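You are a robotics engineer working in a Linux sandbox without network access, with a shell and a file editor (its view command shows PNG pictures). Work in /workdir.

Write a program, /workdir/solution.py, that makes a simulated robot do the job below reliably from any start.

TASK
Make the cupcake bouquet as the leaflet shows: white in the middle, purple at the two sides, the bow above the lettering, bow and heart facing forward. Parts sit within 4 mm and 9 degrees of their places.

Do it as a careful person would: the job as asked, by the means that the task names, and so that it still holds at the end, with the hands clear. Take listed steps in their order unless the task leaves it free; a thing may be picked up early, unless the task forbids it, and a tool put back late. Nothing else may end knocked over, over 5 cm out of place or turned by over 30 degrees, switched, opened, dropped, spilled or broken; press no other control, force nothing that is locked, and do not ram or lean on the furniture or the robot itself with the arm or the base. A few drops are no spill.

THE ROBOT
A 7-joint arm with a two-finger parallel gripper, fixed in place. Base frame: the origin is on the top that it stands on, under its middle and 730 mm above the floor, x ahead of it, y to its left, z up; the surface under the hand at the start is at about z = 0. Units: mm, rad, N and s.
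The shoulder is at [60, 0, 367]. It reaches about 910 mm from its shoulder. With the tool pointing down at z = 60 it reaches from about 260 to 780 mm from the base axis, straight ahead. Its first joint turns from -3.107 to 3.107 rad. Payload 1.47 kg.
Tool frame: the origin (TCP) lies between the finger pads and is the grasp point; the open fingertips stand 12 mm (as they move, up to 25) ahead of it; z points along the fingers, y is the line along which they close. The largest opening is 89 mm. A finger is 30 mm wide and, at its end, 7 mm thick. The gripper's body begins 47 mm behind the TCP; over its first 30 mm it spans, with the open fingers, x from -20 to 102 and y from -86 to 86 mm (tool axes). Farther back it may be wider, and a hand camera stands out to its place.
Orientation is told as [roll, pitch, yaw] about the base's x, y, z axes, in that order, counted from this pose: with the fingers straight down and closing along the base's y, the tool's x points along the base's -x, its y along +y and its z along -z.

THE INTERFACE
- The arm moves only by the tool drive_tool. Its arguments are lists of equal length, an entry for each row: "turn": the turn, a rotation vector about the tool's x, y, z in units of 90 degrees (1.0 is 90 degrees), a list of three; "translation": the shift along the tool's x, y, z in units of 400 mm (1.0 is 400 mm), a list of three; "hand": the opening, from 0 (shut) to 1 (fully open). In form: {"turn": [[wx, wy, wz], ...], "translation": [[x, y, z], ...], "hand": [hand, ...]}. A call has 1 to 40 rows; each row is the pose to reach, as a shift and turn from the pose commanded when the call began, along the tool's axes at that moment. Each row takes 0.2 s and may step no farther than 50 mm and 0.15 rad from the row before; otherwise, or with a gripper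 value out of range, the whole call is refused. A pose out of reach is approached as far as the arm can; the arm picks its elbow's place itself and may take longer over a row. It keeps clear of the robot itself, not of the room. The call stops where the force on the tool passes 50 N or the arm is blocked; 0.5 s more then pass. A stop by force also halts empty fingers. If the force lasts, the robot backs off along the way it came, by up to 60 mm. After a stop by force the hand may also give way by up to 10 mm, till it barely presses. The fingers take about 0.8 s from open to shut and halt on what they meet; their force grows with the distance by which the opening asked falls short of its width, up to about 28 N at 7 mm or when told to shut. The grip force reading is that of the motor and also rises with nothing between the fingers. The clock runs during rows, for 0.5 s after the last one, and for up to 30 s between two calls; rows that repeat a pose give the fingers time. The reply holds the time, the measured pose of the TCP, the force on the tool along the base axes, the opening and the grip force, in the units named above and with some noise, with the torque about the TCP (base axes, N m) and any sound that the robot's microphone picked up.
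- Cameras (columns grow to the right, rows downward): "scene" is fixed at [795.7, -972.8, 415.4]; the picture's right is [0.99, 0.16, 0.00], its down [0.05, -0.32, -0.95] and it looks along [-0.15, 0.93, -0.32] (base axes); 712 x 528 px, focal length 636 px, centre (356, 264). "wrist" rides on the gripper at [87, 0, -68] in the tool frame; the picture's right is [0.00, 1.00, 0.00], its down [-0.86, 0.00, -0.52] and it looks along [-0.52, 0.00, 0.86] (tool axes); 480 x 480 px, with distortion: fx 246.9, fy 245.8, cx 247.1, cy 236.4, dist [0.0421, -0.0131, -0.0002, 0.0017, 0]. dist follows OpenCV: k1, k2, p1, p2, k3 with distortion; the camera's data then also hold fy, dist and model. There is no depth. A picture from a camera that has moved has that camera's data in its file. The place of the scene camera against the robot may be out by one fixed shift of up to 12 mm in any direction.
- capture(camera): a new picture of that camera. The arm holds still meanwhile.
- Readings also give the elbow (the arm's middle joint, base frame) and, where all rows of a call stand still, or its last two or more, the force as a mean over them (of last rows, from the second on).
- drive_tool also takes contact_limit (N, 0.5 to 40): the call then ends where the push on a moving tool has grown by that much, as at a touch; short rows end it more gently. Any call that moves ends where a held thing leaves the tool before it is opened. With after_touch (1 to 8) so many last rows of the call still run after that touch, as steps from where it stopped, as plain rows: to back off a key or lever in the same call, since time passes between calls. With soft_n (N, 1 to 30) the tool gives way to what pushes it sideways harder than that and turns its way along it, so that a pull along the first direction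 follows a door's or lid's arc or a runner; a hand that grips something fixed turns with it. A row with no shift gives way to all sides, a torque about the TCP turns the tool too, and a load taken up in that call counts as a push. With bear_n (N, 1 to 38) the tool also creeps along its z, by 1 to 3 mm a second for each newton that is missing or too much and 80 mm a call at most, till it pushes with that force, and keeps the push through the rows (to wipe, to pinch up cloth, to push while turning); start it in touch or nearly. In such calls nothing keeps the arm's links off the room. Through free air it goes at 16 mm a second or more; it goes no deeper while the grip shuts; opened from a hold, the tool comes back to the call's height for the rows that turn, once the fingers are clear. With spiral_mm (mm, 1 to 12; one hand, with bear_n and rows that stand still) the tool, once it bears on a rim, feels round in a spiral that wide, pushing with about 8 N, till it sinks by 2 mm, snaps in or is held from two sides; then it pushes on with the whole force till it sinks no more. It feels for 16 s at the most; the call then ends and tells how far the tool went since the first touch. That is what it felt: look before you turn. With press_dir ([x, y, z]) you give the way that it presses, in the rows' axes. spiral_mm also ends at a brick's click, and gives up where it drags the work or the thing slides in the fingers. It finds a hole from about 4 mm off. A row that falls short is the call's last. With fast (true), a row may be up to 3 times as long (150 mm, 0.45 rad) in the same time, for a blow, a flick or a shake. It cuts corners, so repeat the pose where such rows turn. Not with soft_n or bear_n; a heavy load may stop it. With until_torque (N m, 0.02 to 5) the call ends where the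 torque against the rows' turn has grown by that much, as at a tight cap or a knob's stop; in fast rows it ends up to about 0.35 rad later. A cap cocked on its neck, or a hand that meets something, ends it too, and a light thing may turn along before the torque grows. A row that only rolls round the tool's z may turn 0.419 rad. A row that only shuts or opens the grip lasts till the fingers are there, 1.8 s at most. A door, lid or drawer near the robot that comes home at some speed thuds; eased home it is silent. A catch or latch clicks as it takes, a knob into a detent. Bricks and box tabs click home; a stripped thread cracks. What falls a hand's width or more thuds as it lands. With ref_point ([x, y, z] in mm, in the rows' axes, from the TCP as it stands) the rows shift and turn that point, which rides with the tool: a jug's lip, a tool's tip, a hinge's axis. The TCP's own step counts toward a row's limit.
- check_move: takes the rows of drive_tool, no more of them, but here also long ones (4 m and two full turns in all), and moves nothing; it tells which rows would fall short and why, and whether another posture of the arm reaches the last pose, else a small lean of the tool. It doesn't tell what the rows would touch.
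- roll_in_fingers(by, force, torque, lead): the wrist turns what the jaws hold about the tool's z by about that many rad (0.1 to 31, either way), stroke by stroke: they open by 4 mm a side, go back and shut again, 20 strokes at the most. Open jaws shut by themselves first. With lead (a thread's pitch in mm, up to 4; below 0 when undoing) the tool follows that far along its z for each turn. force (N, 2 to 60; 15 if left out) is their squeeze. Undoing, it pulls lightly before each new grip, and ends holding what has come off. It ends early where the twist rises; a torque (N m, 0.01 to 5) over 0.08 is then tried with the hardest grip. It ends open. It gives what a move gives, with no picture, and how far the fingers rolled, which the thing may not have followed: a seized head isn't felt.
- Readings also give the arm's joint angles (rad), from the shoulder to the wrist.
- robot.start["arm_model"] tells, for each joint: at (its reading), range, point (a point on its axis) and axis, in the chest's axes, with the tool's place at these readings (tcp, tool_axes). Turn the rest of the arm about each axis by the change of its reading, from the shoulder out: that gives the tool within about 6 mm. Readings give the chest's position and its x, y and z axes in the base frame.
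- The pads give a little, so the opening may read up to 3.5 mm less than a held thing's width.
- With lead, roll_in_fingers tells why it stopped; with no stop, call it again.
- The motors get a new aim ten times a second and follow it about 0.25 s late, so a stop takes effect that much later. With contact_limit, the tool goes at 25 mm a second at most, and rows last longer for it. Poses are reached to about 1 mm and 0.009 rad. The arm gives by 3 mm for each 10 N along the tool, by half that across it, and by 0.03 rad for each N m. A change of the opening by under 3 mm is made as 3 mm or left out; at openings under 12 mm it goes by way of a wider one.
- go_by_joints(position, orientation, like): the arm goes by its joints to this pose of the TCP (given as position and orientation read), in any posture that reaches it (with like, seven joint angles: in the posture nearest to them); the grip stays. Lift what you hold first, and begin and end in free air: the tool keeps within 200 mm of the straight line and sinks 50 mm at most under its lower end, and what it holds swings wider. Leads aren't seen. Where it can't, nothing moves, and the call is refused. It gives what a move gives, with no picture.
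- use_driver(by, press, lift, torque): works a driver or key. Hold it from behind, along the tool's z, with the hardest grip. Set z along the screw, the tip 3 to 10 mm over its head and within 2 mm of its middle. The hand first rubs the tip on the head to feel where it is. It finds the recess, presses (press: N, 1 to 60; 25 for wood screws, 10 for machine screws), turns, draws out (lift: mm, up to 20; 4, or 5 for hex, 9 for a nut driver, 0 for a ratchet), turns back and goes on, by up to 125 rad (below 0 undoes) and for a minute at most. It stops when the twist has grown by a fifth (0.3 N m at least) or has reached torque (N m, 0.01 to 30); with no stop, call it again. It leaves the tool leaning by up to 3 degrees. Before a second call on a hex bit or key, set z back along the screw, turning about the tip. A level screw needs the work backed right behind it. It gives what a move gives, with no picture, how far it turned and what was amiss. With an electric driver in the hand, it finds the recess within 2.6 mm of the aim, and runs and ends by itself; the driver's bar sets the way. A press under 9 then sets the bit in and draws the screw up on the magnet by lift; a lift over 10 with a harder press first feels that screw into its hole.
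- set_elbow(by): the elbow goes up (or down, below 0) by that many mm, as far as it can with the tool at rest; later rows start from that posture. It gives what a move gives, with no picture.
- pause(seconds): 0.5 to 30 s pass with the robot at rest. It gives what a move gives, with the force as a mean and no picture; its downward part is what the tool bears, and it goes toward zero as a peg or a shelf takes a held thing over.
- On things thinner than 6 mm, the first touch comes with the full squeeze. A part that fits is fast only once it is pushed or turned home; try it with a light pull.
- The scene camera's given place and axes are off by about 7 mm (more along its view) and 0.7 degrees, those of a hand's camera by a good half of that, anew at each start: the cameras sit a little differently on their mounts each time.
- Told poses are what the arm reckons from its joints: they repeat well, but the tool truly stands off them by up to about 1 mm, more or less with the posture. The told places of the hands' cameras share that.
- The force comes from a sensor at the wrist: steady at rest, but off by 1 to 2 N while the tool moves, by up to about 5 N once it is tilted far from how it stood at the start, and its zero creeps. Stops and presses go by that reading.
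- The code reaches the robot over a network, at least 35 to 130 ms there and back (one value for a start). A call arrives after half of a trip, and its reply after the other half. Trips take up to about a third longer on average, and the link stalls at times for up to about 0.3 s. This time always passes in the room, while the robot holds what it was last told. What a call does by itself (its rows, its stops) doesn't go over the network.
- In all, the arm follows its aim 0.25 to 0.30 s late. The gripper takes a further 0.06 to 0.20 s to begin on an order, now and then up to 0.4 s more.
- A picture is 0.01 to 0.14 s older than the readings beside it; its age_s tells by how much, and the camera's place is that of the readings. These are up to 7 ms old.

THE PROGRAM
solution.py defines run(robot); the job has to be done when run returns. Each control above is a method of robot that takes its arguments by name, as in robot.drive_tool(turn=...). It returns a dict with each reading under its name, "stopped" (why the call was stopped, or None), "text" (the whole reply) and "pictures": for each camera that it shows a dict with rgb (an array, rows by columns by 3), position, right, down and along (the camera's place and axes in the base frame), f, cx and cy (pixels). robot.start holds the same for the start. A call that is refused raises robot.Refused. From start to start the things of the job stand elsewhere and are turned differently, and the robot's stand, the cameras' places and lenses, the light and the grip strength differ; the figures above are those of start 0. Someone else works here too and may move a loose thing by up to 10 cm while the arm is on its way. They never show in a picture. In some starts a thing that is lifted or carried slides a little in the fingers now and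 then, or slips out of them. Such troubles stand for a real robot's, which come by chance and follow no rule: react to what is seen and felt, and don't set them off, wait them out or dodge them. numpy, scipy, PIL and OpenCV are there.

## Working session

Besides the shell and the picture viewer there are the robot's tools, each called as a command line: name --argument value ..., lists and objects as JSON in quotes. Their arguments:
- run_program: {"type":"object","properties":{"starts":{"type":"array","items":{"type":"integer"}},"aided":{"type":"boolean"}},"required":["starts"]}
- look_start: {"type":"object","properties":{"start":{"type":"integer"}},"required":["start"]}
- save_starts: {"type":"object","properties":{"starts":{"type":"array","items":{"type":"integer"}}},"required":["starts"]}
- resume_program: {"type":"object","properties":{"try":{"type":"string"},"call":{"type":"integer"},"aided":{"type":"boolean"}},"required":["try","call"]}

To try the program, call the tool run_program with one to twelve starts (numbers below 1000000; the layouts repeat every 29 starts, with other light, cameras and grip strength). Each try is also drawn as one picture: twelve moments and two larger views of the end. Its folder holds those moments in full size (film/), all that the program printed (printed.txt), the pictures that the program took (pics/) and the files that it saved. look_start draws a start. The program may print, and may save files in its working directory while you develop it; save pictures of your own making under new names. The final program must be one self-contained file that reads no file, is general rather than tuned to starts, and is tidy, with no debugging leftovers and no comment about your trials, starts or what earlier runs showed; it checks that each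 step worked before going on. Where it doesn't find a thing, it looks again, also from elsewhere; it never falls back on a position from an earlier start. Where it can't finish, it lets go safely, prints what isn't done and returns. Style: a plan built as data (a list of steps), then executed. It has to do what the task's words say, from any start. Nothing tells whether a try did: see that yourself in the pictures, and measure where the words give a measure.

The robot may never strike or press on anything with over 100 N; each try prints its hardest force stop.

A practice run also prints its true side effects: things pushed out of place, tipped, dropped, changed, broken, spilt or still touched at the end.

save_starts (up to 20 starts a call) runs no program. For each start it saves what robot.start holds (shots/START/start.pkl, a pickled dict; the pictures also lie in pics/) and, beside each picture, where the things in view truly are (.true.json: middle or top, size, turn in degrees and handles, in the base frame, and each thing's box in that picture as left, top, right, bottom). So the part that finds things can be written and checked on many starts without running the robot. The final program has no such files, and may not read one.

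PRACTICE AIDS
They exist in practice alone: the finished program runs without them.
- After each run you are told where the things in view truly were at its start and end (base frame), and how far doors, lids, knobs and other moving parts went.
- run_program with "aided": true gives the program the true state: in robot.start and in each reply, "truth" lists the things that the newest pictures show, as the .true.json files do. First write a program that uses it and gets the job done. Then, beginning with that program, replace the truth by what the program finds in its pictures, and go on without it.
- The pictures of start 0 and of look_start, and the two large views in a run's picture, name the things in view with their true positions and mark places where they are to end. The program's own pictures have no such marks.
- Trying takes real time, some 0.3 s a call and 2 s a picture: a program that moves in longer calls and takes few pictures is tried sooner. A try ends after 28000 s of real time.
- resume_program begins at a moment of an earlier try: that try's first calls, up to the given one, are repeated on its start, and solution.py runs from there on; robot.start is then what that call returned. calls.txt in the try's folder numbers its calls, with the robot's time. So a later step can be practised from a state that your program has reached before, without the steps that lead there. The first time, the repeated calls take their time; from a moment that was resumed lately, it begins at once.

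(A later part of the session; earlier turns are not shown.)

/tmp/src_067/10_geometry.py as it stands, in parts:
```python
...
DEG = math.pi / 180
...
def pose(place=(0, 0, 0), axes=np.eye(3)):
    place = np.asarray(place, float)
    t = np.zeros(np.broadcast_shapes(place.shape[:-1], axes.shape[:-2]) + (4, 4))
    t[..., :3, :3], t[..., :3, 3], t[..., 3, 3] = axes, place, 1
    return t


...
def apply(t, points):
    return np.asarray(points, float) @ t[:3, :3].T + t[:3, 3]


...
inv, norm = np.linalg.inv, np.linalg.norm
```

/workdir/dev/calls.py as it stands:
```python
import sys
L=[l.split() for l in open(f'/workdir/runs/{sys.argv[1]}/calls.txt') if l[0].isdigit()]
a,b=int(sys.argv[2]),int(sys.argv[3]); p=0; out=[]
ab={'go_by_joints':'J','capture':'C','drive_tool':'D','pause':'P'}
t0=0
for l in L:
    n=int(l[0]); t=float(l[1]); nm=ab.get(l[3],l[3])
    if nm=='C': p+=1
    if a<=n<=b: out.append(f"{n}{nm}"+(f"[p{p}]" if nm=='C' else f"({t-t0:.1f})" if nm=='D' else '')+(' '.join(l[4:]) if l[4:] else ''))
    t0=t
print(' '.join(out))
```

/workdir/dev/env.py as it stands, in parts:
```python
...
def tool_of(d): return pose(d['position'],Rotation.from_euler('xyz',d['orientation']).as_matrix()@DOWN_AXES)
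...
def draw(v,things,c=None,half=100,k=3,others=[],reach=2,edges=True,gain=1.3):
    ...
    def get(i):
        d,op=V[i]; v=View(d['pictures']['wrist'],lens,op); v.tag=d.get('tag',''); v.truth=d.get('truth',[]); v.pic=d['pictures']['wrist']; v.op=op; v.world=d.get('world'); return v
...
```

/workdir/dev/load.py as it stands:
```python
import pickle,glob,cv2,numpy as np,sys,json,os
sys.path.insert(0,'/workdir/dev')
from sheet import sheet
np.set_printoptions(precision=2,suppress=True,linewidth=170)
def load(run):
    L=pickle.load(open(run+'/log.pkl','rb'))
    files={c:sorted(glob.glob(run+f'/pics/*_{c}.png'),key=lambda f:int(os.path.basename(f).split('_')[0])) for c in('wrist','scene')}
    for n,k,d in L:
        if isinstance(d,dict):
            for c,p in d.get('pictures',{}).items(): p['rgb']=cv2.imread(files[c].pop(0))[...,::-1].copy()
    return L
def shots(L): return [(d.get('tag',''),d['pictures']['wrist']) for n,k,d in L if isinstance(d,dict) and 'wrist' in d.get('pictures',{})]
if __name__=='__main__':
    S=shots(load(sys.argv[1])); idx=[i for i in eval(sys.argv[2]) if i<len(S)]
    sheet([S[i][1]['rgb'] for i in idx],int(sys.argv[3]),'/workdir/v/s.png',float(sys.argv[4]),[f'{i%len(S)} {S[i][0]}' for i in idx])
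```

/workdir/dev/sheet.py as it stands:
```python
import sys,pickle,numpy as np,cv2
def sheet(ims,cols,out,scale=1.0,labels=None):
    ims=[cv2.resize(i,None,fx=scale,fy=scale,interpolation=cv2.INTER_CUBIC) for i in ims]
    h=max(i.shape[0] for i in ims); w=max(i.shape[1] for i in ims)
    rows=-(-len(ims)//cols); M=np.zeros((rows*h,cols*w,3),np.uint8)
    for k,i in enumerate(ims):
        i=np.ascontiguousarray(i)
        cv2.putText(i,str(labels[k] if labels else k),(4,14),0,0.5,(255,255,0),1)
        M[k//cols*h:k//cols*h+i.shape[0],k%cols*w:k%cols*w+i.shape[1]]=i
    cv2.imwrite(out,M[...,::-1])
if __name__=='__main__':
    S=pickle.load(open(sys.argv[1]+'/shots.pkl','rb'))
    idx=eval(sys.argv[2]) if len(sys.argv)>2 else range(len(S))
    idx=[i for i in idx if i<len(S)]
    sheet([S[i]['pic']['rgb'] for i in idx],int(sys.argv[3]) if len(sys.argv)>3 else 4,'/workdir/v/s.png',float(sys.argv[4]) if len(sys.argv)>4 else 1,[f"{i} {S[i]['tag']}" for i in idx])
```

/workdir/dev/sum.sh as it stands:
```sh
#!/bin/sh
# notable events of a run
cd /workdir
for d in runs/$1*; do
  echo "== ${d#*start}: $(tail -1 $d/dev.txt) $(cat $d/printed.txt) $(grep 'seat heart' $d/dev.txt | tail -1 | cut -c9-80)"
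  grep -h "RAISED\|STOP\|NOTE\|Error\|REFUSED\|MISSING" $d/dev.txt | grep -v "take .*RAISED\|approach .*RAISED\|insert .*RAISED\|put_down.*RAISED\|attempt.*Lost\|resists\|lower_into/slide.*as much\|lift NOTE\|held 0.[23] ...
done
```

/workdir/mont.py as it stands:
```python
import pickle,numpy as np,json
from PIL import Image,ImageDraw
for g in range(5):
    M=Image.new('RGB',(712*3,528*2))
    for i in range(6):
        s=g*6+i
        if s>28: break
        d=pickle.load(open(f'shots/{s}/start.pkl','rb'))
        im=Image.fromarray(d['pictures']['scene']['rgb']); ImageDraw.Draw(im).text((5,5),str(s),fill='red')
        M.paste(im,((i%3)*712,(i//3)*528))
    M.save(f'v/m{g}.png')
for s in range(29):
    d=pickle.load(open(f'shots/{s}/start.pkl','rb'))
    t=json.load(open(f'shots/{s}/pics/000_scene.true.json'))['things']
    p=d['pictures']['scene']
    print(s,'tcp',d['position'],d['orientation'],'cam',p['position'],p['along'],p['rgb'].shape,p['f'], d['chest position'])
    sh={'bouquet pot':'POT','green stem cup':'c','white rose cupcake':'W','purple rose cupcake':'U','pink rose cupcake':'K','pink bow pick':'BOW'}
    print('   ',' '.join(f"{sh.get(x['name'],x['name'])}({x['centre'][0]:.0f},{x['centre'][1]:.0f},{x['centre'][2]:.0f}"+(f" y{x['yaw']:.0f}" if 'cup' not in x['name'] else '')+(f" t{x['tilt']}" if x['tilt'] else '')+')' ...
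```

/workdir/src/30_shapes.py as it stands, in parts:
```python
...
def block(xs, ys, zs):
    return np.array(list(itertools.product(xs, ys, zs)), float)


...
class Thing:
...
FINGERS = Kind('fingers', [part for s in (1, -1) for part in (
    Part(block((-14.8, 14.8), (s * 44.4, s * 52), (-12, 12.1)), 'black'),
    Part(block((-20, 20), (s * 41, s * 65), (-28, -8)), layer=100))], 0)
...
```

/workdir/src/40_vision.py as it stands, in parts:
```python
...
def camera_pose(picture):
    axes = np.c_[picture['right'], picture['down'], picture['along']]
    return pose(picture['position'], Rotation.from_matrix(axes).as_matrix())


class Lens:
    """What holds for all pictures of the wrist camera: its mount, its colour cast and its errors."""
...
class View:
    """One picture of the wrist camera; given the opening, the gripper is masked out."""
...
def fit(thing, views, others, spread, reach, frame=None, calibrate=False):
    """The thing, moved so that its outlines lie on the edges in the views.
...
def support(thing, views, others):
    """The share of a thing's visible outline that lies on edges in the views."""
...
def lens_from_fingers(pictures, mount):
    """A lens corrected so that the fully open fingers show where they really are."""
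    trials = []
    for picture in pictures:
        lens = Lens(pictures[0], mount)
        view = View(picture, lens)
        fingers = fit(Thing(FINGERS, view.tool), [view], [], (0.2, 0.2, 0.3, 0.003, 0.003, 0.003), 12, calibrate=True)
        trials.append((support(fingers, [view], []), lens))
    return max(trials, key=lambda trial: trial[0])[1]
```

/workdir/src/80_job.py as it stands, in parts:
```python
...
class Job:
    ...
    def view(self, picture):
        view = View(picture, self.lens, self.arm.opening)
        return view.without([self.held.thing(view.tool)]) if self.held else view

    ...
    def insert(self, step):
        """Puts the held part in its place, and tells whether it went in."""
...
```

```bash
cd /workdir && dev/sum.sh 072 140 | head -150
```

```text
== 199: real 1332 cpu 224 calls 487 pics 137 Stopped because the pink cupcake cannot be set down. Not done: pink cupcake (back left), pink cupcake (back right), pink cupcake (front left), pink cupcake (front right), white cupcake (middle), heart (back), bow (front). 
c162 p46 measure_held [] RAISED Lost('the stem cup is not where it was')
c213 p58 sight [<stem cup [197.3  68.6  29. ] t0.0> [V V]] RAISED Lost('the stem cup is not where it was')
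   on pot NOTE stem cup 0.15276354246856452 [  7.02 -90.58 113.56] [-0.03  0.12  0.99]
MISSING ['stem cup']
c294 p86 attempt [stem cup@middle] RAISED Trouble('no stem cup can be gripped')
   held 0.76 44.1 2.0 [ 6.76 -0.17 -5.04] [-0.04  8.71  0.01] NOTE
   held 0.43 44.1 1.7 [-4.   -0.06  2.85] [-0.05 -4.04 -0.01] NOTE
   held 0.70 43.7 1.0 [ 4.79  0.35 -7.09] [ -0.01 -12.72  -0.05] NOTE
   held 0.79 43.7 1.8 [ 7.67  0.28 -6.53] [-0.01 -8.75  0.01] NOTE
c477 p135 attempt [pink cupcake@back left] RAISED Trouble('the pink cupcake did not go in')
c477 p135 attempt [pink cupcake@back left] RAISED Trouble('the pink cupcake cannot be set down')
c477 p135 attempt [pink cupcake@back right] RAISED Trouble('the pink cupcake cannot be set down')
c477 p135 attempt [pink cupcake@back right] RAISED Trouble('the pink cupcake cannot be set down')
c477 p135 attempt [pink cupcake@front left] RAISED Trouble('the pink cupcake cannot be set down')
c477 p135 attempt [pink cupcake@front left] RAISED Trouble('the pink cupcake cannot be set down')
c477 p135 attempt [pink cupcake@front right] RAISED Trouble('the pink cupcake cannot be set down')
c477 p135 attempt [pink cupcake@front right] RAISED Trouble('the pink cupcake cannot be set down')
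c477 p135 attempt [pink cupcake@back left] RAISED Trouble('the pink cupcake cannot be set down')
c477 p135 attempt [pink cupcake@back left] RAISED Trouble('the pink cupcake cannot be set down')
c477 p135 attempt [pink cupcake@back right] RAISED Trouble('the pink cupcake cannot be set down')
c477 p135 attempt [pink cupcake@back right] RAISED Trouble('the pink cupcake cannot be set down')
c477 p135 attempt [pink cupcake@front left] RAISED Trouble('the pink cupcake cannot be set down')
c477 p135 attempt [pink cupcake@front left] RAISED Trouble('the pink cupcake cannot be set down')
c477 p135 attempt [pink cupcake@front right] RAISED Trouble('the pink cupcake cannot be set down')
c477 p135 attempt [pink cupcake@front right] RAISED Trouble('the pink cupcake cannot be set down')
c477 p135 attempt [pink cupcake@back left] RAISED Trouble('the pink cupcake cannot be set down')
c477 p135 attempt [pink cupcake@back left] RAISED Trouble('the pink cupcake cannot be set down')
c477 p135 attempt [pink cupcake@back right] RAISED Trouble('the pink cupcake cannot be set down')
c477 p135 attempt [pink cupcake@back right] RAISED Trouble('the pink cupcake cannot be set down')
c477 p135 attempt [pink cupcake@front left] RAISED Trouble('the pink cupcake cannot be set down')
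c477 p135 attempt [pink cupcake@front left] RAISED Trouble('the pink cupcake cannot be set down')
c477 p135 attempt [pink cupcake@front right] RAISED Trouble('the pink cupcake cannot be set down')
c477 p135 attempt [pink cupcake@front right] RAISED Trouble('the pink cupcake cannot be set down')
c477 p135 attempt [pink cupcake@back left] RAISED Trouble('the pink cupcake cannot be set down')
c477 p135 attempt [pink cupcake@back left] RAISED Trouble('the pink cupcake cannot be set down')
482 STOP finish/put_down/let_down/slide stopped in row 35: TOUCH
== 200: real 1202 cpu 147 calls 589 pics 150  heart back 3 score 0.73 tilt 1.8 1.8 [3.02 0.11 0.32] 
   held 0.87 49.3 16.6 [ 3.01 -0.17 -4.05] [ 0.02 -1.68 -0.02] NOTE
   seat pink cupcake back left 1 score 0.12 tilt 0.1 0.2 [-0.77  0.7   0.03] NOTE
   seat pink cupcake back left 3 score 0.18 tilt 6.1 6.1 [3.73 1.24 1.34] NOTE
c320 p88 check_seat [pink cupcake@back left [V]] RAISED Lost('the pink cupcake is not where it was')
395 STOP fetch/set_aside/take/withdraw/slide stopped in row 1: the held thing left the tool
   gauge 0.68 0.96 [ 2.79 -0.22  0.72] [ 0.3  -0.08  0.69] NOTE
   gauge 0.56 0.82 [-14.57   0.14  -5.31] [ 0.47  0.13 -6.77] NOTE
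== 201: real 1459 cpu 550 calls 79 pics 37 Stopped because the pot was not found. Not done: stem cup (right), stem cup (back right), stem cup (back left), stem cup (left), stem cup (front left), stem cup (front right), stem cup (middle), purple cupcake (left), purple cupcake (right), pink cupcake (back left), pink cupcake (back right), pink cupcake (front left), pink cupcake (front right), white cupcake (middle), heart (back), bow (front). 
MISSING ['pink cupcake', 'white cupcake', 'heart', 'bow', 'pot', 'rack']
MISSING ['bow', 'pot', 'rack']
MISSING ['bow', 'pot', 'rack']
c77 p36 inspect_pot [] RAISED Trouble('the pot was not found')
c77 p36 begin [] RAISED Trouble('the pot was not found')
== 202: real 1345 cpu 194 calls 590 pics 142  heart back 3 score 0.68 tilt 0.2 0.5 [-0.44  0.71 -0.4 ] 
265 STOP fetch/take/withdraw/slide stopped in row 1: the held thing left the tool
== 203: real 1112 cpu 119 calls 576 pics 151  heart back 3 score 0.75 tilt 0.6 0.6 [-0.24  0.39 -0.33] 
   held 0.88 47.7 16.3 [ 5.82 -0.29 -2.27] [0.02 0.76 0.01] NOTE
101 STOP insert/hover_over/go_to_work/go/travel/<genexpr>/swing the held thing left the tool
   held 0.00 41.6 0.1 [-3.33 -0.03 -5.47] [-0.   -0.05  0.  ] NOTE
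c102 p33 measure_held [] RAISED Lost('the stem cup is not where it was')
   held 0.87 48.1 16.4 [-4.02 -0.16 -1.02] [ 0.07 -2.64 -0.02] NOTE
373 STOP insert/hover_over/go_to_work/go/travel/<genexpr>/swing the held thing left the tool
   held 0.45 44.1 1.0 [-1.66 -0.23  4.16] [0.01 0.21 0.  ] NOTE
439 STOP fetch/set_aside/put_down/let_down/slide stopped in row 36: TOUCH
   gauge 0.86 0.94 [ 0.81  0.19 -2.48] [ 1.39  0.06 -2.48] NOTE
== 205: real 1361 cpu 202 calls 549 pics 147  heart back 3 score 0.66 tilt 1.2 1.2 [ 2.17 -0.16  0.12] 
   gauge 0.82 0.97 [-0.13  0.2  -2.79] [-0.24  0.42 -2.79] NOTE
c477 p127 locate_seat [heart@back [V]] RAISED Lost('the pot is not where it was')
== 207: real 1619 cpu 295 calls 635 pics 156  heart back 3 score 0.75 tilt 0.2 0.3 [-0.08 -0.13  0.14] 
c38 p17 sight [<stem cup [318.6 383.9  27.4] t0.1> [V V]] RAISED Lost('the stem cup is not where it was')
   held 0.50 44.5 1.6 [ 7.3  -0.11 -3.63] [ 0.02 -1.72 -0.  ] NOTE
330 STOP fetch/take/withdraw/slide stopped in row 1: the held thing left the tool
   gauge 0.65 0.98 [-2.53 -0.3  -0.68] [-1.14 -0.26 -0.69] NOTE
== 209: real 1208 cpu 150 calls 533 pics 136  heart back 3 score 0.66 tilt 1.5 1.6 [ 1.89 -0.24  0.56] 
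   gauge 0.73 0.95 [ 3.12 -0.3  -0.56] [ 0.07 -0.09 -0.59] NOTE
== 213: real 1349 cpu 216 calls 494 pics 134  heart back 3 score 0.81 tilt 2.1 2.1 [-0.17  3.85 -0.42] 
   gauge 0.74 0.95 [ 2.56 -0.88  3.06] [ 1.55 -0.57  3.05] NOTE
== 214: real 1367 cpu 185 calls 666 pics 173 Stopped because the arm has no clear way. Not done: bow (front). heart back 1 score 0.84 tilt 1.7 1.7 [0.42 0.76 0.85] 
   held 0.44 44.8 1.9 [-2.93  0.4   3.01] [ -0.03 -18.12  -0.07] NOTE
   gauge 0.82 0.74 [ -0.6  -19.75   3.21] [-0.38  1.2   0.35] NOTE
   tug 6.216413596081805 False NOTE
   seat bow front 1 score 0.04 tilt 1.4 3.8 [-1.22  0.02  1.21] NOTE
   seat bow front 3 score 0.01 tilt 3.0 3.1 [-2.03 -0.36 -0.37] NOTE
c615 p163 check_seat [bow@front [V]] RAISED Lost('the bow is not where it was')
c656 p172 attempt [bow@front] RAISED NoWay('the arm has no clear way')
c656 p172 attempt [bow@front] RAISED NoWay('the arm has no clear way')
c656 p172 attempt [bow@front] RAISED NoWay('the arm has no clear way')
c656 p172 attempt [bow@front] RAISED NoWay('the arm has no clear way')
c656 p172 attempt [bow@front] RAISED NoWay('the arm has no clear way')
c656 p172 attempt [bow@front] RAISED NoWay('the arm has no clear way')
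c656 p172 attempt [bow@front] RAISED NoWay('the arm has no clear way')
== 217: real 1021 cpu 99 calls 556 pics 140  heart back 3 score 0.76 tilt 0.1 0.3 [-0.27  0.1  -0.02] 
   held 0.63 44.7 2.3 [-2.52  0.21  2.92] [ 0.04 -9.84  0.05] NOTE
   held 0.57 44.1 9.5 [-3.08  0.07 -0.84] [ 0.01  5.03 -0.03] NOTE
287 STOP fetch/take/close_on/grip stopped in row 1: the held thing left the tool
   gauge 0.74 0.94 [-1.49 -0.09 -5.54] [ 0.93 -0.09 -5.56] NOTE
== 223: real 1458 cpu 247 calls 760 pics 266 Stopped because no pink cupcake was found. Not done: pink cupcake (back left), heart (back), bow (front). 
   held 0.82 44.5 2.0 [-2.67 -0.57  1.26] [ -0.01 -37.8    0.01] NOTE
c287 p82 locate_seat [pink cupcake@back left [V]] RAISED Lost('the pot is not where it was')
301 STOP insert/lower_into/slide stopped in row 10: the held thing left the tool
   held 0.70 44.0 1.1 [-5.25 -0.07  0.75] [ 0.   -0.25 -0.  ] NOTE
   seat pink cupcake back left 1 score 0.02 tilt 0.0 0.1 [ 0.17  0.01 -0.01] NOTE
   seat pink cupcake back left 3 score 0.03 tilt 0.7 0.7 [-0.46  0.31 -0.66] NOTE
c312 p92 check_seat [pink cupcake@back left [V]] RAISED Lost('the pink cupcake is not where it was')
   on pot NOTE pink cupcake 0.6163844611177449 [-44.61  64.72 131.45] [0.44 0.37 0.82]
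c359 p107 attempt [pink cupcake@front left] RAISED Trouble('the pink cupcake has shifted')
   held 0.16 44.5 1.8 [ 0.17 -0.04  0.17] [ 0.   -0.06  0.  ] NOTE
453 STOP fetch/take/withdraw/slide stopped in row 5: the held thing left the tool
   held 0.00 47.2 2.1 [ 4.86 -0.02  3.15] [ 0.   -0.01 -0.  ] NOTE
   held 0.00 43.2 0.1 [-3.24 -0.   -5.22] [-0.  0. -0.] NOTE
c465 p132 measure_held [] RAISED Lost('the pink cupcake is not where it was')
499 STOP insert/hover_over/go_to_work/go/travel/<genexpr>/swing the held thing left the tool
   held 0.00 43.2 0.0 [-3.25 -0.   -5.21] [ 0. -0. -0.] NOTE
c500 p142 measure_held [] RAISED Lost('the pink cupcake is not where it was')
MISSING ['pink cupcake']
MISSING ['pink cupcake']
MISSING ['pink cupcake']
MISSING ['pink cupcake']
MISSING ['pink cupcake']
c608 p193 attempt [pink cupcake@back left] RAISED Trouble('no pink cupcake was found')
MISSING ['pink cupcake']
MISSING ['pink cupcake']
c658 p217 attempt [pink cupcake@back left] RAISED Trouble('no pink cupcake was found')
MISSING ['pink cupcake']
MISSING ['pink cupcake']
c708 p241 attempt [pink cupcake@back left] RAISED Trouble('no pink cupcake was found')
MISSING ['pink cupcake']
MISSING ['pink cupcake']
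c758 p265 attempt [pink cupcake@back left] RAISED Trouble('no pink cupcake was found')
```

```bash
cd /workdir && cat dev/mont.py; cat dev/env.py | head -60; head -30 runs/072_start201/dev.txt | cut -c1-220; python3 dev/mont.py 072_start201 0,1,2,3,4,5 2>&1 | tail -2
```

```text
import sys,glob
from PIL import Image,ImageDraw
run=sys.argv[1]; idx=[int(x) for x in sys.argv[2].split(',')]; crop=eval(sys.argv[3]) if len(sys.argv)>3 else (0,0,480,480); W=int(sys.argv[4]) if len(sys.argv)>4 else 400
F=sorted(glob.glob(f'/workdir/runs/{run}/pics/*_wrist.png'),key=lambda f:int(f.split('/')[-1].split('_')[0]))
H=W*(crop[3]-crop[1])//(crop[2]-crop[0]); n=min(4,len(idx)); M=Image.new('RGB',(n*W,H*((len(idx)+n-1)//n)))
for k,i in enumerate(idx):
    im=Image.open(F[i]).convert('RGB').crop(crop).resize((W,H),Image.LANCZOS); ImageDraw.Draw(im).text((4,4),f'p{i} '+F[i].split('/')[-1],fill='yellow'); M.paste(im,(k%n*W,k//n*H))
M.save('/tmp/m.png')
import sys,glob,time,os; sys.path.insert(0,'/workdir/dev')
os.environ['OMP_NUM_THREADS']=os.environ['OPENBLAS_NUM_THREADS']='1'
from load import *
for _f in sorted(glob.glob('/workdir/src/*.py')): exec(compile(open(_f).read(),_f,'exec'))
cv2.setNumThreads(1)
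def tool_of(d): return pose(d['position'],Rotation.from_euler('xyz',d['orientation']).as_matrix()@DOWN_AXES)
def views_of(run,cal=True):
    L=load(run); d=L[0][2]; mount=inv(tool_of(d))@camera_pose(d['pictures']['wrist']); op=89; V=[]
    if cal is False: lens=lens_from_fingers([p for t,p in shots(L)[:6]],mount)
    else:
        lens=Lens(d['pictures']['wrist'],mount); lens.error=pickle.load(open('/workdir/v/cal.pkl','rb'))[run][0] if cal is True else cal
    for n,k,d in L:
        if not isinstance(d,dict): continue
        op=d.get('opening',op)
        if 'wrist' in d.get('pictures',{}):
            v=View(d['pictures']['wrist'],lens,op); v.tag=d.get('tag',''); v.truth=d.get('truth',[]); v.pic=d['pictures']['wrist']; v.op=op; V.append(v)
    return lens,V
def draw(v,things,c=None,half=100,k=3,others=[],reach=2,edges=True,gain=1.3):
    u=v.project(np.asarray(c if c is not None else things[0].middle,float)) if half<240 else np.array([240,240.])
    M=np.array([[k,0,-(u[0]-half)*k],[0,k,-(u[1]-half)*k]],float)
    im=cv2.warpAffine(v.pic['rgb']/v.lens.cast*gain+(v.free==0)[...,None]*np.array([0,0,50]),M,(int(2*half*k),)*2,flags=cv2.INTER_CUBIC); im=np.clip(im,0,255).astype(np.uint8)
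    def dots(P,col,s):
        for x,y in P@M[:,:2].T+M[:,2]:
            if 0<=x<im.shape[1]-1 and 0<=y<im.shape[0]-1: im[int(y):int(y)+s,int(x):int(x)+s]=col
    for t in things:
        e=find_edges(v,t,[o for o in list(things)+list(others) if o is not t],reach)
        if edges: dots(e.pixels[e.found],(255,255,0),2)
        dots(v.project(apply(t.pose,e.points)),(255,0,0) if t.kind.name not in('heart','bow','pink cupcake') else (0,0,255),2)
    return im
def true_things(V,name): 
    out={}
    for v in V:
        for t in v.truth:
            if name in t['name']: out[tuple(np.round(np.array(t['centre'][:2])/1).tolist())]=t
    res=[]
    for t in out.values():
        if all(norm(np.subtract(t['centre'],r['centre']))>8 for r in res): res.append(t)
    return res
RUNS=sorted(glob.glob('/workdir/runs/00[78]*'))
_LOG=open(os.devnull,'w')
KINDS={k.name:k for k in (POT,RACK,LEAFLET,CUP,HEART,BOW)+CUPCAKES}
def table_of(w):
    T=Table()
    for n,p in w['things']:
        th=Thing(KINDS[n],p.copy())
        if n in('pot','rack','leaflet'): setattr(T,n,th)
        else: T.loose.append(th)
    T.done=[PLAN[i] for i in w['done']]; return T
def job_views(run):
    L=load(run); d=L[0][2]; mount=inv(tool_of(d))@camera_pose(d['pictures']['wrist']); op=89; V={}
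    lens=Lens(d['pictures']['wrist'],mount)
    for i,(n,k,d) in enumerate(L):
        if not isinstance(d,dict): continue
        op=d.get('opening',op)
        if 'wrist' in d.get('pictures',{}):
            w=d.get('world')
            if w and w['error'] is not None: lens.error=w['error']
            V[i]=(d,op)
    def get(i):
        d,op=V[i]; v=View(d['pictures']['wrist'],lens,op); v.tag=d.get('tag',''); v.truth=d.get('truth',[]); v.pic=d['pictures']['wrist']; v.op=op; v.world=d.get('world'); return v
c27 p12 update [[V V V V V V V V]] -> None (284.1s)
     [None None <leaflet [1007.8  -86.7  130. ] t0.0>] <stem cup [167.4  -2.3  44. ] t5.2> <stem cup [247.9  46.3  45.3] t8.9> <stem cup [333.8   6.5  45.8] t8.1> <stem cup [497.6 141.9  38.7] t45.5> <stem cup [299.2 216
c52 p24 update [[V V V V V V V V] None] -> None (120.8s)
     [None None <leaflet [1007.4  -80.4  130. ] t0.0>] <stem cup [167.4  -2.3  44. ] t5.2> <stem cup [247.9  46.3  45.3] t8.9> <stem cup [333.8   6.5  45.8] t8.1> <stem cup [497.6 141.9  38.7] t45.5> <stem cup [299.2 216
c77 p36 update [[V V V V V V V V] None] -> None (142.8s)
     [None None <leaflet [1006.   -80.7  130. ] t0.0>] <stem cup [167.4  -2.3  44. ] t5.2> <stem cup [247.9  46.3  45.3] t8.9> <stem cup [333.8   6.5  45.8] t8.1> <stem cup [497.6 141.9  38.7] t45.5> <stem cup [397.6 195
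c77 p36 find_missing [] -> None (264.2s)
c77 p36 inspect_pot [] RAISED Trouble('the pot was not found')
c77 p36 begin [] RAISED Trouble('the pot was not found')
real 1459 cpu 550 calls 79 pics 37
```

View /tmp/m.png

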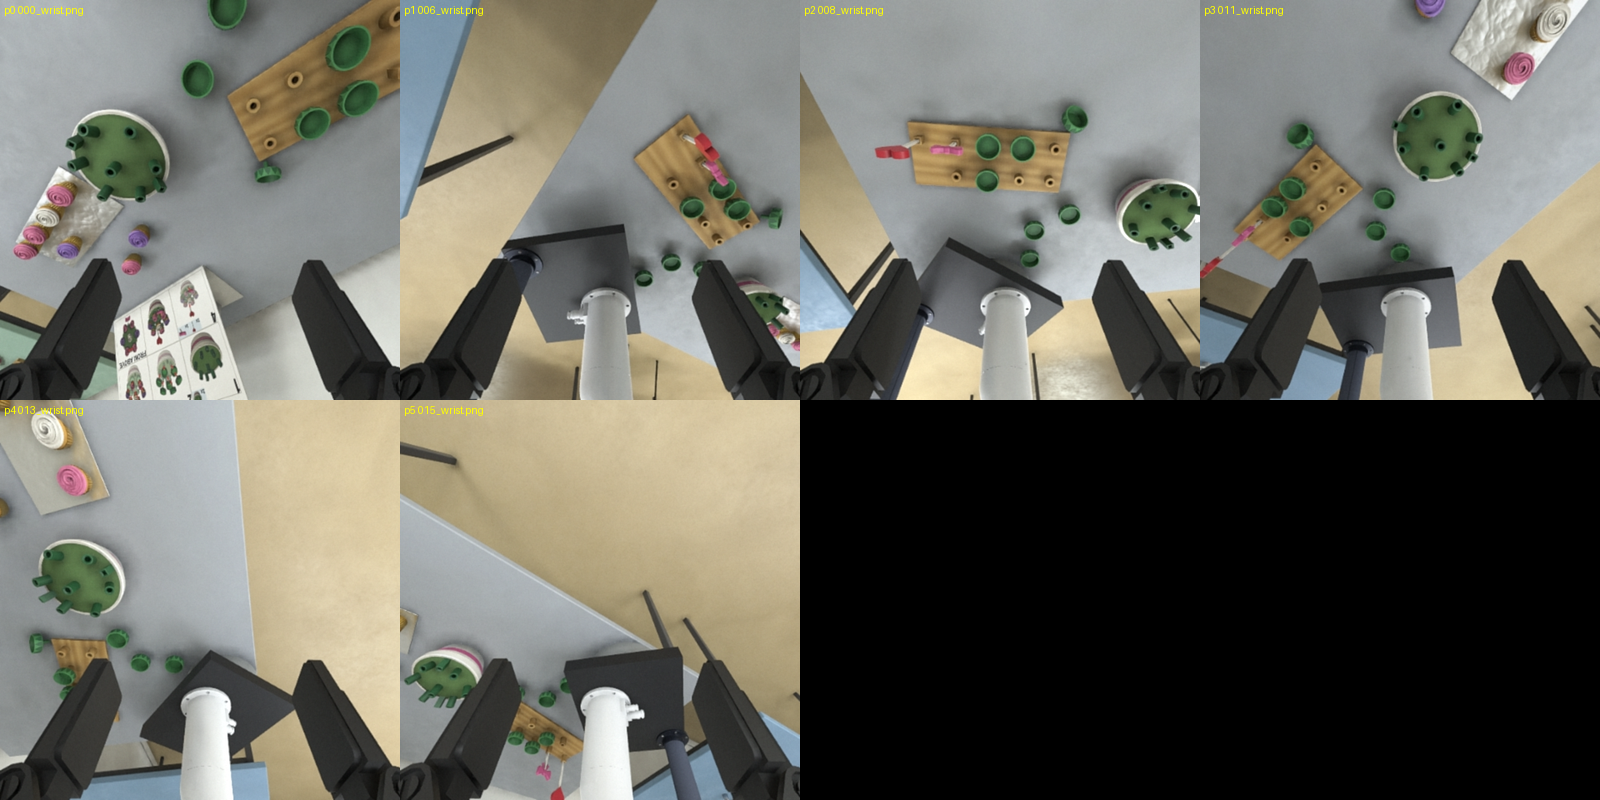

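```bash
cd /workdir/dev && cat load.py | head -30; cat > a1.py <<'EOF'
from env import *
np.set_printoptions(precision=2,suppress=True,linewidth=200)
def one(run):
    L=pickle.load(open(run+'/log.pkl','rb'))
    F=sorted(glob.glob(run+'/pics/*_wrist.png'),key=lambda f:int(os.path.basename(f).split('_')[0]))
    P=[i for i,(n,k,d) in enumerate(L) if isinstance(d,dict) and 'wrist' in d.get('pictures',{})]
    pics=[dict(L[i][2]['pictures']['wrist'],rgb=cv2.imread(F[j])[...,::-1].copy()) for j,i in enumerate(P[:13])]
    mount=inv(tool_of(L[0][2]))@camera_pose(pics[0])
    final=[L[i][2]['world']['error'] for i in P if L[i][2].get('world') and L[i][2]['world']['error'] is not None][-1]
    return pics,mount,final
S=np.array([1,1,1,DEG,DEG,DEG,0.001,1,1])
if __name__=='__main__':
    pics,mount,final=one('/workdir/runs/072_start201'); print(final/S)
    for picture in pics:
        lens = Lens(pics[0], mount); view = View(picture, lens)
        fingers = fit(Thing(FINGERS, view.tool), [view], [], (0.2, 0.2, 0.3, 0.003, 0.003, 0.003), 12, calibrate=True)
        print(round(support(fingers,[view],[]),2),lens.error/S)
    print(lens.cast)
EOF
python3 a1.py
```

```text
import pickle,glob,cv2,numpy as np,sys,json,os
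sys.path.insert(0,'/workdir/dev')
from sheet import sheet
np.set_printoptions(precision=2,suppress=True,linewidth=170)
def load(run):
    L=pickle.load(open(run+'/log.pkl','rb'))
    files={c:sorted(glob.glob(run+f'/pics/*_{c}.png'),key=lambda f:int(os.path.basename(f).split('_')[0])) for c in('wrist','scene')}
    for n,k,d in L:
        if isinstance(d,dict):
            for c,p in d.get('pictures',{}).items(): p['rgb']=cv2.imread(files[c].pop(0))[...,::-1].copy()
    return L
def shots(L): return [(d.get('tag',''),d['pictures']['wrist']) for n,k,d in L if isinstance(d,dict) and 'wrist' in d.get('pictures',{})]
if __name__=='__main__':
    S=shots(load(sys.argv[1])); idx=[i for i in eval(sys.argv[2]) if i<len(S)]
    sheet([S[i][1]['rgb'] for i in idx],int(sys.argv[3]),'/workdir/v/s.png',float(sys.argv[4]),[f'{i%len(S)} {S[i][0]}' for i in idx])
[-0.44 -1.   -0.08  0.02 -0.03  0.03 -3.02 -0.48 -0.49]
0.12 [ 1.49  0.71  0.78  0.    0.03 -0.04 -2.99 -0.52 -0.51]
0.23 [-0.44 -1.   -0.08  0.02 -0.03  0.03 -3.02 -0.48 -0.49]
0.1 [ 2.57  1.81  1.94 -0.04  0.09 -0.05 -2.91 -0.55 -0.53]
0.1 [-1.48  1.63  0.09 -0.05 -0.06  0.01 -3.   -0.46 -0.54]
0.06 [-0.99 -1.01 -1.08  0.03 -0.   -0.04 -3.02 -0.54 -0.49]
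0.13 [ 0.1  -1.65 -2.92  0.02  0.03  0.   -3.13 -0.53 -0.48]
0.04 [-0.4  -0.1  -0.11  0.   -0.01  0.01 -3.   -0.49 -0.5 ]
0.06 [-0.69 -0.48 -0.52  0.01 -0.02  0.01 -3.02 -0.49 -0.49]
0.05 [-0.97 -0.1  -0.79 -0.   -0.04  0.01 -3.04 -0.47 -0.5 ]
0.04 [-0.42 -0.13 -0.14  0.   -0.01  0.01 -3.   -0.49 -0.5 ]
0.13 [-0.87 -1.   -1.07  0.03 -0.02  0.   -3.05 -0.49 -0.48]
0.11 [-0.62  1.4  -0.74 -0.05  0.01  0.05 -3.07 -0.5  -0.53]
0.09 [-0.53 -0.16 -0.17  0.   -0.02  0.02 -3.   -0.48 -0.5 ]
[0.98 1.01 1.02]
```

```bash
cd /workdir/dev && cat > a2.py <<'EOF'
from a1 import *
pics,mount,final=one('/workdir/runs/072_start201')
ims=[]
for picture in pics[:2]:
    lens = Lens(pics[0], mount); view = View(picture, lens); view.pic=picture
    ims.append(draw(view,[Thing(FINGERS,view.tool)],half=240,k=1.5,reach=12,gain=1.3))
sheet(ims,2,'/tmp/m.png',1,['']*6)
print(mount, {k:v for k,v in pics[0].items() if k!='rgb'})
p2,m2,f2=one('/workdir/runs/072_start200'); print(m2,{k:v for k,v in p2[0].items() if k!='rgb'})
print(inv(tool_of(pickle.load(open('/workdir/runs/072_start201/log.pkl','rb'))[4][2])))
EOF
python3 a2.py
```

```text
[[  0.    -0.86  -0.52  86.57]
 [  1.     0.    -0.     0.7 ]
 [  0.    -0.52   0.86 -67.17]
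 [  0.     0.     0.     1.  ]] {'position': array([324.1,  19.8, 414.2]), 'right': array([-0.,  1., -0.]), 'down': array([0.86, 0.  , 0.52]), 'along': array([ 0.52, -0.  , -0.86]), 'f': 246.9, 'cx': 247.1, 'cy': 236.4, 'fy': 245.8, 'dist': array([ 0.04, -0.01, -0.  ,  0.  ,  0.  ]), 'model': 'radial', 'age_s': 0.034}
[[  0.    -0.86  -0.52  86.4 ]
 [  1.     0.     0.     0.2 ]
 [ -0.    -0.52   0.86 -67.  ]
 [  0.     0.     0.     1.  ]] {'position': array([190.1, 328.3, 415.7]), 'right': array([-0.,  1.,  0.]), 'down': array([0.86, 0.  , 0.52]), 'along': array([ 0.52,  0.  , -0.86]), 'f': 246.9, 'cx': 247.1, 'cy': 236.4, 'fy': 245.8, 'dist': array([ 0.04, -0.01, -0.  ,  0.  ,  0.  ]), 'model': 'radial', 'age_s': 0.131}
[[   0.17    0.98    0.09 -443.73]
 [   0.99   -0.17    0.    -58.67]
 [   0.02    0.09   -1.    357.27]
 [   0.      0.      0.      1.  ]]
```

View /tmp/m.png

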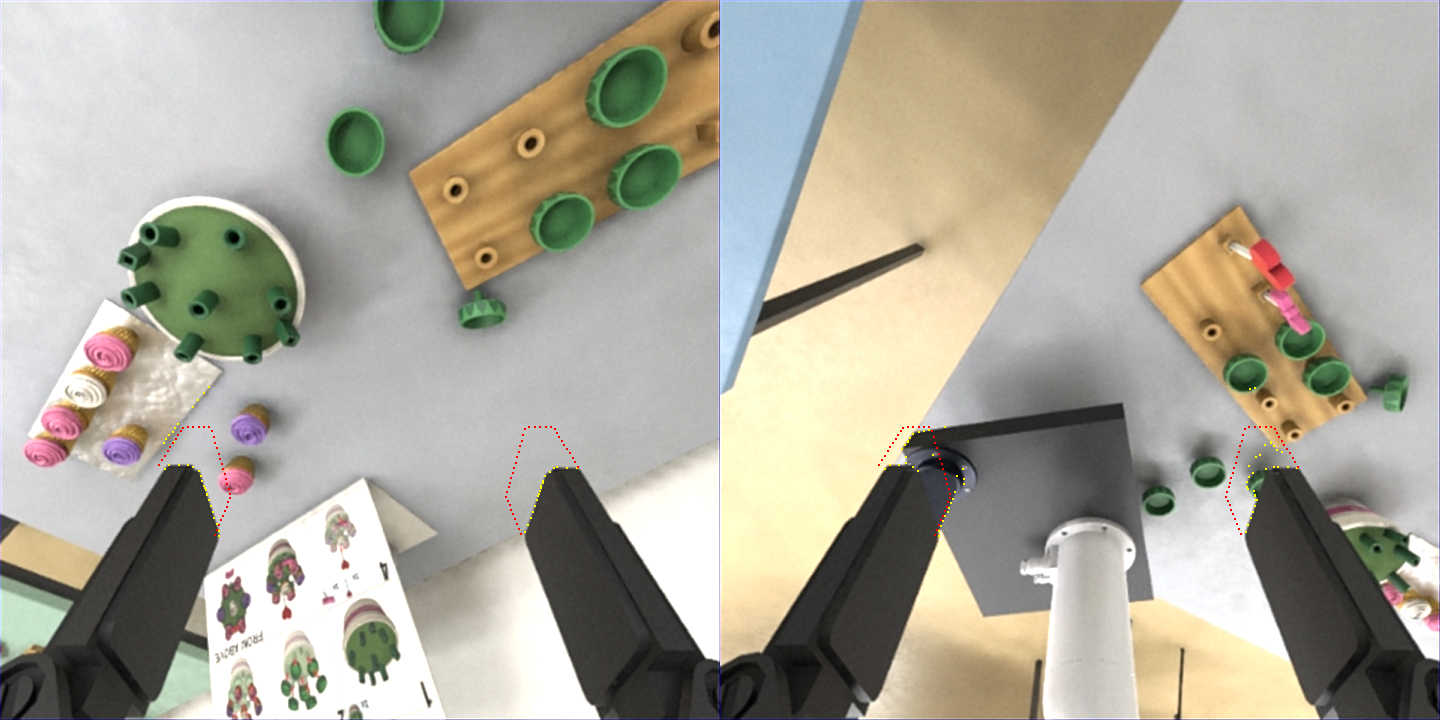

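```bash
cd /workdir/dev && ls ../shots | wc -l; nproc; cat > a3.py <<'EOF'
from a1 import *
seen={}
for run in sorted(glob.glob('/workdir/runs/0[3-7]*')):
    if not os.path.exists(run+'/log.pkl'): continue
    try:
        L=pickle.load(open(run+'/log.pkl','rb'))
        E=[d['world']['error'] for n,k,d in L if isinstance(d,dict) and d.get('world') and d['world']['error'] is not None]
        seen[run.split('start')[1]]=E[-1]/S
    except Exception as e: pass
A=np.array(list(seen.values())); print(len(A),A.mean(0),A.std(0),A.min(0),A.max(0),sep='\n')
EOF
python3 a3.py
```

```text
29
2
133
[-0.2  -0.    1.24  0.03 -0.01 -0.01 -3.37 -0.49 -0.4 ]
[2.37 2.37 4.58 0.26 0.25 0.25 1.24 0.36 0.32]
[ -7.58  -8.5  -11.3   -0.54  -0.74  -0.6   -6.57  -1.61  -1.28]
[ 6.48  5.56 15.3   0.9   0.57  0.75 -0.29  0.67  0.35]
```

```bash
cd /workdir && python3 - <<'EOF'
import sys; sys.path.insert(0,'dev'); import ed
ed.sub('src/40_vision.py','''    trials = []
    for picture in pictures:
        lens = Lens(pictures[0], mount)
        view = View(picture, lens)
        fingers = fit(Thing(FINGERS, view.tool), [view], [], (0.2, 0.2, 0.3, 0.003, 0.003, 0.003), 12, calibrate=True)
        trials.append((support(fingers, [view], []), lens))
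    return max(trials, key=lambda trial: trial[0])[1]
''','''    def trial(picture, shift):
        lens = copy.deepcopy(plain)
        lens.error[:3] = shift
        view = View(picture, lens)
        fingers = fit(Thing(FINGERS, view.tool), [view], [], (0.2, 0.2, 0.3, 0.003, 0.003, 0.003), 12, calibrate=True)
        return support(fingers, [view], []), lens

    def best(chosen, shifts):
        return max(itertools.starmap(trial, itertools.product(chosen, shifts)), key=lambda pair: pair[0])[1]

    plain = Lens(pictures[0], mount)
    rough = best(pictures[::3], np.r_[np.zeros((1, 3)), block((-8, 8), (-8, 8), (-9, 9))])
    return best(pictures, [0.7 * rough.error[:3]])
''')
EOF
cd dev; cat > a4.py <<'EOF'
from a1 import *
rng=np.random.default_rng(0)
for run in sorted(glob.glob('/workdir/runs/072*')):
    pics,mount,final=one(run); t=time.time()
    l=lens_from_fingers(pics,mount); print(run[-3:],(l.error/S)[:6],(final/S)[:6],round(time.time()-t,1),end=' | ')
    for k in range(3):
        want=rng.uniform(-1,1,3)*(15,15,22); d=l.error[:3]-want
        pp=[dict(p,position=apply(camera_pose(p),d)) for p in pics]
        l2=lens_from_fingers(pp,mount@pose(d)); print(round(norm(l2.error[:3]-want),1),end=' ')
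    print()
EOF
python3 a4.py
```

```text
199 [-1.86  1.74  6.45 -0.06  0.04  0.16] [-1.9   1.18  6.49 -0.22  0.16  0.09] 1.4 | 0.2 0.3 0.2 
200 [-2.05  0.87  2.45 -0.01  0.08  0.2 ] [-1.73  0.77  2.66 -0.13 -0.05  0.23] 1.4 | 0.3 0.4 0.3 
201 [-1.07 -7.76 10.36  0.07 -0.09 -0.22] [-0.44 -1.   -0.08  0.02 -0.03  0.03] 1.1 | 0.3 0.2 0.1 
202 [ 4.63  0.99 11.46  0.14  0.07  0.22] [ 3.86  1.95 11.2   0.58  0.38  0.19] 2.0 | 0.3 0.2 0.1 
203 [-0.11  1.17 -1.98  0.06 -0.15 -0.08] [-0.33  1.23 -2.17  0.14 -0.14 -0.16] 1.3 | 0.2 0.1 0.1 
205 [-0.97 -0.01  3.9  -0.09 -0.06 -0.07] [-1.38 -0.72  3.9  -0.42 -0.    0.24] 1.3 | 0.4 0.2 0.3 
207 [ 4.5  -2.28  8.43  0.07  0.02  0.32] [ 3.79 -2.01  8.72 -0.05  0.27  0.5 ] 1.2 | 0.2 0.1 0.2 
209 [ 1.26 -0.49 -1.36  0.08 -0.    0.12] [ 1.13 -0.06 -1.27  0.22  0.02  0.2 ] 1.3 | 0.2 0.7 0.3 
213 [ 1.36 -1.21 -1.42  0.06  0.1   0.03] [ 1.46 -0.8  -1.66  0.47  0.3   0.03] 1.9 | 0.3 0.2 0.3 
214 [ 1.61 -2.19  7.08 -0.07 -0.11 -0.3 ] [ 1.43 -2.5   7.4  -0.54  0.08 -0.4 ] 1.6 | 0.0 0.2 0.3 
217 [-4.51 -5.33 -2.96  0.08 -0.16 -0.11] [-4.38 -4.32 -3.17  0.29 -0.27 -0.22] 1.5 | 0.9 0.7 0.3 
223 [ 1.22  1.33 -8.89 -0.05  0.09  0.02] [ 0.68  1.6  -8.87 -0.03  0.41  0.02] 1.8 | 0.2 0.3 0.2 
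```

```bash
cd /workdir && grep -n "" runs/072_start199/dev.txt | sed -n '/pink cupcake@back left/,$p' | head -5 | cut -c1-200; grep -n "held 0.76 44.1 2.0" runs/072_start199/dev.txt; awk '/held 0.76 44.1 2.0/{f=NR} {a[NR]=$0} END{for(i=f-8;i<f+62;i++) print substr(a[i],1,190)}' runs/072_start199/dev.txt
```

```text
246:c434 p121 locate_seat [pink cupcake@back left [V]] -> T[ 330.9 -395.4  102.3] (0.1s)
247:   held 0.53 44.1 1.6 [-0.1   0.06 -0.1 ] [0.01 1.63 0.  ] 
248:c436 p122 measure_held [] -> V (0.5s)
249:   pot 0.45 [-0.   -0.59 -0.16 -0.02  0.   -0.02]
250:c436 p122 locate_seat [pink cupcake@back left [V V]] -> T[ 330.9 -395.2  102.2] (0.1s)
251:   held 0.76 44.1 2.0 [ 6.76 -0.17 -5.04] [-0.04  8.71  0.01] NOTE
   held 0.61 44.1 1.4 [-0.01 -0.38 -0.01] [-0.02  2.13 -0.02] 
c434 p121 measure_held [] -> V (0.6s)
   pot 0.52 [ 0.12 -0.47 -0.01 -0.01  0.   -0.01]
c434 p121 locate_seat [pink cupcake@back left [V]] -> T[ 330.9 -395.4  102.3] (0.1s)
   held 0.53 44.1 1.6 [-0.1   0.06 -0.1 ] [0.01 1.63 0.  ] 
c436 p122 measure_held [] -> V (0.5s)
   pot 0.45 [-0.   -0.59 -0.16 -0.02  0.   -0.02]
c436 p122 locate_seat [pink cupcake@back left [V V]] -> T[ 330.9 -395.2  102.2] (0.1s)
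   held 0.76 44.1 2.0 [ 6.76 -0.17 -5.04] [-0.04  8.71  0.01] NOTE
c439 p123 measure_held [] -> V (0.5s)
   held 0.43 44.1 1.7 [-4.   -0.06  2.85] [-0.05 -4.04 -0.01] NOTE
c442 p124 measure_held [] -> V (0.4s)
   pot 0.45 [-0.1  -0.67 -0.28 -0.03  0.    0.02]
c442 p124 locate_seat [pink cupcake@back left [V V]] -> T[ 331.2 -395.2  102. ] (0.1s)
444 STOP execute/attempt/insert/lower_into/slide stopped in row 10: the force on the tool changed by as much as was asked; the commanded pose now lies on the row's line, as far along as the 
   held 0.70 43.7 1.0 [ 4.79  0.35 -7.09] [ -0.01 -12.72  -0.05] NOTE
c445 p125 measure_held [] -> V (0.5s)
   held 0.43 43.7 1.1 [-0.25 -0.12 -0.26] [ 0.   -0.55 -0.  ] 
c448 p126 measure_held [] -> V (0.6s)
   pot 0.45 [ 0.05 -0.45 -0.06 -0.01  0.    0.01]
c448 p126 locate_seat [pink cupcake@back left [V V]] -> T[ 330.8 -395.3  102.3] (0.1s)
450 STOP execute/attempt/insert/lower_into/slide stopped in row 10: the force on the tool changed by as much as was asked; the commanded pose now lies on the row's line, as far along as the 
   held 0.66 44.1 1.8 [-0.52  0.16 -0.55] [-0.02  3.22 -0.01] 
c451 p127 measure_held [] -> V (0.7s)
   held 0.43 43.7 1.5 [-0.3   0.02 -0.32] [-0.04  1.04 -0.01] 
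c454 p128 measure_held [] -> V (0.8s)
   pot 0.46 [ 0.22 -0.52 -0.09 -0.02  0.01 -0.02]
c454 p128 locate_seat [pink cupcake@back left [V V]] -> T[ 330.8 -395.4  102.3] (0.2s)
456 STOP execute/attempt/insert/lower_into/slide stopped in row 10: the force on the tool changed by as much as was asked; the commanded pose now lies on the row's line, as far along as the 
   held 0.79 43.7 1.8 [ 7.67  0.28 -6.53] [-0.01 -8.75  0.01] NOTE
c457 p129 measure_held [] -> V (0.4s)
   held 0.49 43.7 1.4 [-0.09 -0.14 -0.09] [-0.01  0.78 -0.01] 
c460 p130 measure_held [] -> V (0.5s)
   pot 0.45 [ 0.19 -0.57 -0.09 -0.01  0.    0.01]
c460 p130 locate_seat [pink cupcake@back left [V V]] -> T[ 330.6 -395.2  102.3] (0.1s)
462 STOP execute/attempt/insert/lower_into/slide stopped in row 5: the force on the tool changed by as much as was asked; the commanded pose now lies on the row's line, as far along as the t
   held 0.69 43.7 1.3 [-0.07 -0.14 -0.07] [-0.01  0.99 -0.01] 
c463 p131 measure_held [] -> V (0.5s)
   held 0.49 43.7 1.9 [-0.09 -0.22 -0.09] [-0.01  0.78 -0.01] 
c466 p132 measure_held [] -> V (0.6s)
   pot 0.51 [ 0.06 -0.46 -0.06 -0.02  0.01 -0.04]
c466 p132 locate_seat [pink cupcake@back left [V V]] -> T[ 331.  -395.4  102.3] (0.1s)
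468 STOP execute/attempt/insert/lower_into/slide stopped in row 6: the force on the tool changed by as much as was asked; the commanded pose now lies on the row's line, as far along as the t
   held 0.72 43.7 2.1 [-0.    0.11 -0.  ] [-0.   -0.13 -0.  ] 
c469 p133 measure_held [] -> V (0.1s)
   held 0.55 43.7 1.3 [-0.18 -0.15 -0.19] [ 0.02 -1.71  0.02] 
c472 p134 measure_held [] -> V (0.5s)
   pot 0.49 [ 0.05 -0.24  0.01 -0.02  0.01 -0.06]
c472 p134 locate_seat [pink cupcake@back left [V V]] -> T[ 330.8 -395.6  102.4] (0.1s)
474 STOP execute/attempt/insert/lower_into/slide stopped in row 6: the force on the tool changed by as much as was asked; the commanded pose now lies on the row's line, as far along as the t
   held 0.70 44.1 2.0 [0.03 0.16 0.03] [ 0.01  0.35 -0.  ] 
c475 p135 measure_held [] -> V (0.1s)
c477 p135 insert [pink cupcake@back left] -> False (8.7s)
c477 p135 attempt [pink cupcake@back left] RAISED Trouble('the pink cupcake did not go in')
c477 p135 put_down [[]] RAISED Trouble('the pink cupcake cannot be set down')
c477 p135 insert [pink cupcake@back left] RAISED Trouble('the pink cupcake cannot be set down')
c477 p135 attempt [pink cupcake@back left] RAISED Trouble('the pink cupcake cannot be set down')
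c477 p135 put_down [[]] RAISED Trouble('the pink cupcake cannot be set down')
c477 p135 insert [pink cupcake@back right] RAISED Trouble('the pink cupcake cannot be set down')
c477 p135 attempt [pink cupcake@back right] RAISED Trouble('the pink cupcake cannot be set down')
c477 p135 put_down [[]] RAISED Trouble('the pink cupcake cannot be set down')
c477 p135 insert [pink cupcake@back right] RAISED Trouble('the pink cupcake cannot be set down')
c477 p135 attempt [pink cupcake@back right] RAISED Trouble('the pink cupcake cannot be set down')
c477 p135 put_down [[]] RAISED Trouble('the pink cupcake cannot be set down')
c477 p135 insert [pink cupcake@front left] RAISED Trouble('the pink cupcake cannot be set down')
c477 p135 attempt [pink cupcake@front left] RAISED Trouble('the pink cupcake cannot be set down')
c477 p135 put_down [[]] RAISED Trouble('the pink cupcake cannot be set down')
c477 p135 insert [pink cupcake@front left] RAISED Trouble('the pink cupcake cannot be set down')
c477 p135 attempt [pink cupcake@front left] RAISED Trouble('the pink cupcake cannot be set down')
c477 p135 put_down [[]] RAISED Trouble('the pink cupcake cannot be set down')
```

```bash
cd /workdir && sed -n 228,243p runs/072_start199/dev.txt | cut -c1-200; python3 dev/calls.py 072_start199 434 446 | cut -c1-200; python3 dev/mont.py 072_start199 120,121,122,123,124,125,129,135 "(120,170,380,430)" 380
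```

```text
   pot 0.63 [-0.16 -0.21  0.03 -0.01  0.   -0.01]
c412 p115 locate_seat [purple cupcake@right [V V]] -> T[ 229.2 -338.9  102.2] (0.1s)
   held 0.67 44.5 1.7 [0.34 0.11 0.35] [ 0.04 -2.21  0.01] 
c415 p116 measure_held [] -> V (0.6s)
c417 p116 insert [purple cupcake@right] -> True (2.0s)
   seat purple cupcake right 1 score 0.66 tilt 4.1 4.2 [1.46 0.51 2.76] 
c418 p117 check_seat [purple cupcake@right [V]] -> None (0.0s)
c418 p117 attempt [purple cupcake@right] -> None (9.4s)
   grip cost 4.5 w 48 open 64 lean -0 [-1.21  0.42 -0.02  2.17 -0.03  0.52  0.7 ]
c421 p118 sight [<pink cupcake [ 221.  -468.6   31.9] t0.0> [V]] -> 0.62 (0.2s)
c421 p118 approach [<pink cupcake [ 221.  -468.6   31.9] t0.0> <functools._lru_cache_wrapper object at 0x7f35f5503690>] -> [[4.47 [0 48 [0] 29 90 [[0 12] [0 8]] [52 43.30]] T[ 0.   0.  44.2] 64 [-1.21
c424 p119 sight [<pink cupcake [ 221.2 -468.3   31. ] t0.1> [V V]] -> 0.65 (0.4s)
   held 0.65 44.1 1.6 [-0.27 -0.02 -0.27] [-0.04  2.33 -0.01] 
c430 p120 measure_held [] -> V (0.5s)
c430 p120 take [<pink cupcake [ 221.2 -468.3   31. ] t0.1> <functools._lru_cache_wrapper object at 0x7f35f5503690>] -> None (1.4s)
   held 0.61 44.1 1.4 [-0.01 -0.38 -0.01] [-0.02  2.13 -0.02] 
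434C[p121] 435D(3.3) 436C[p122] 437D(1.9) 438D(2.6) 439C[p123] 440D(1.5) 441D(1.0) 442C[p124] 443D(1.5) 444D(2.6) 445C[p125] 446D(1.3)
```

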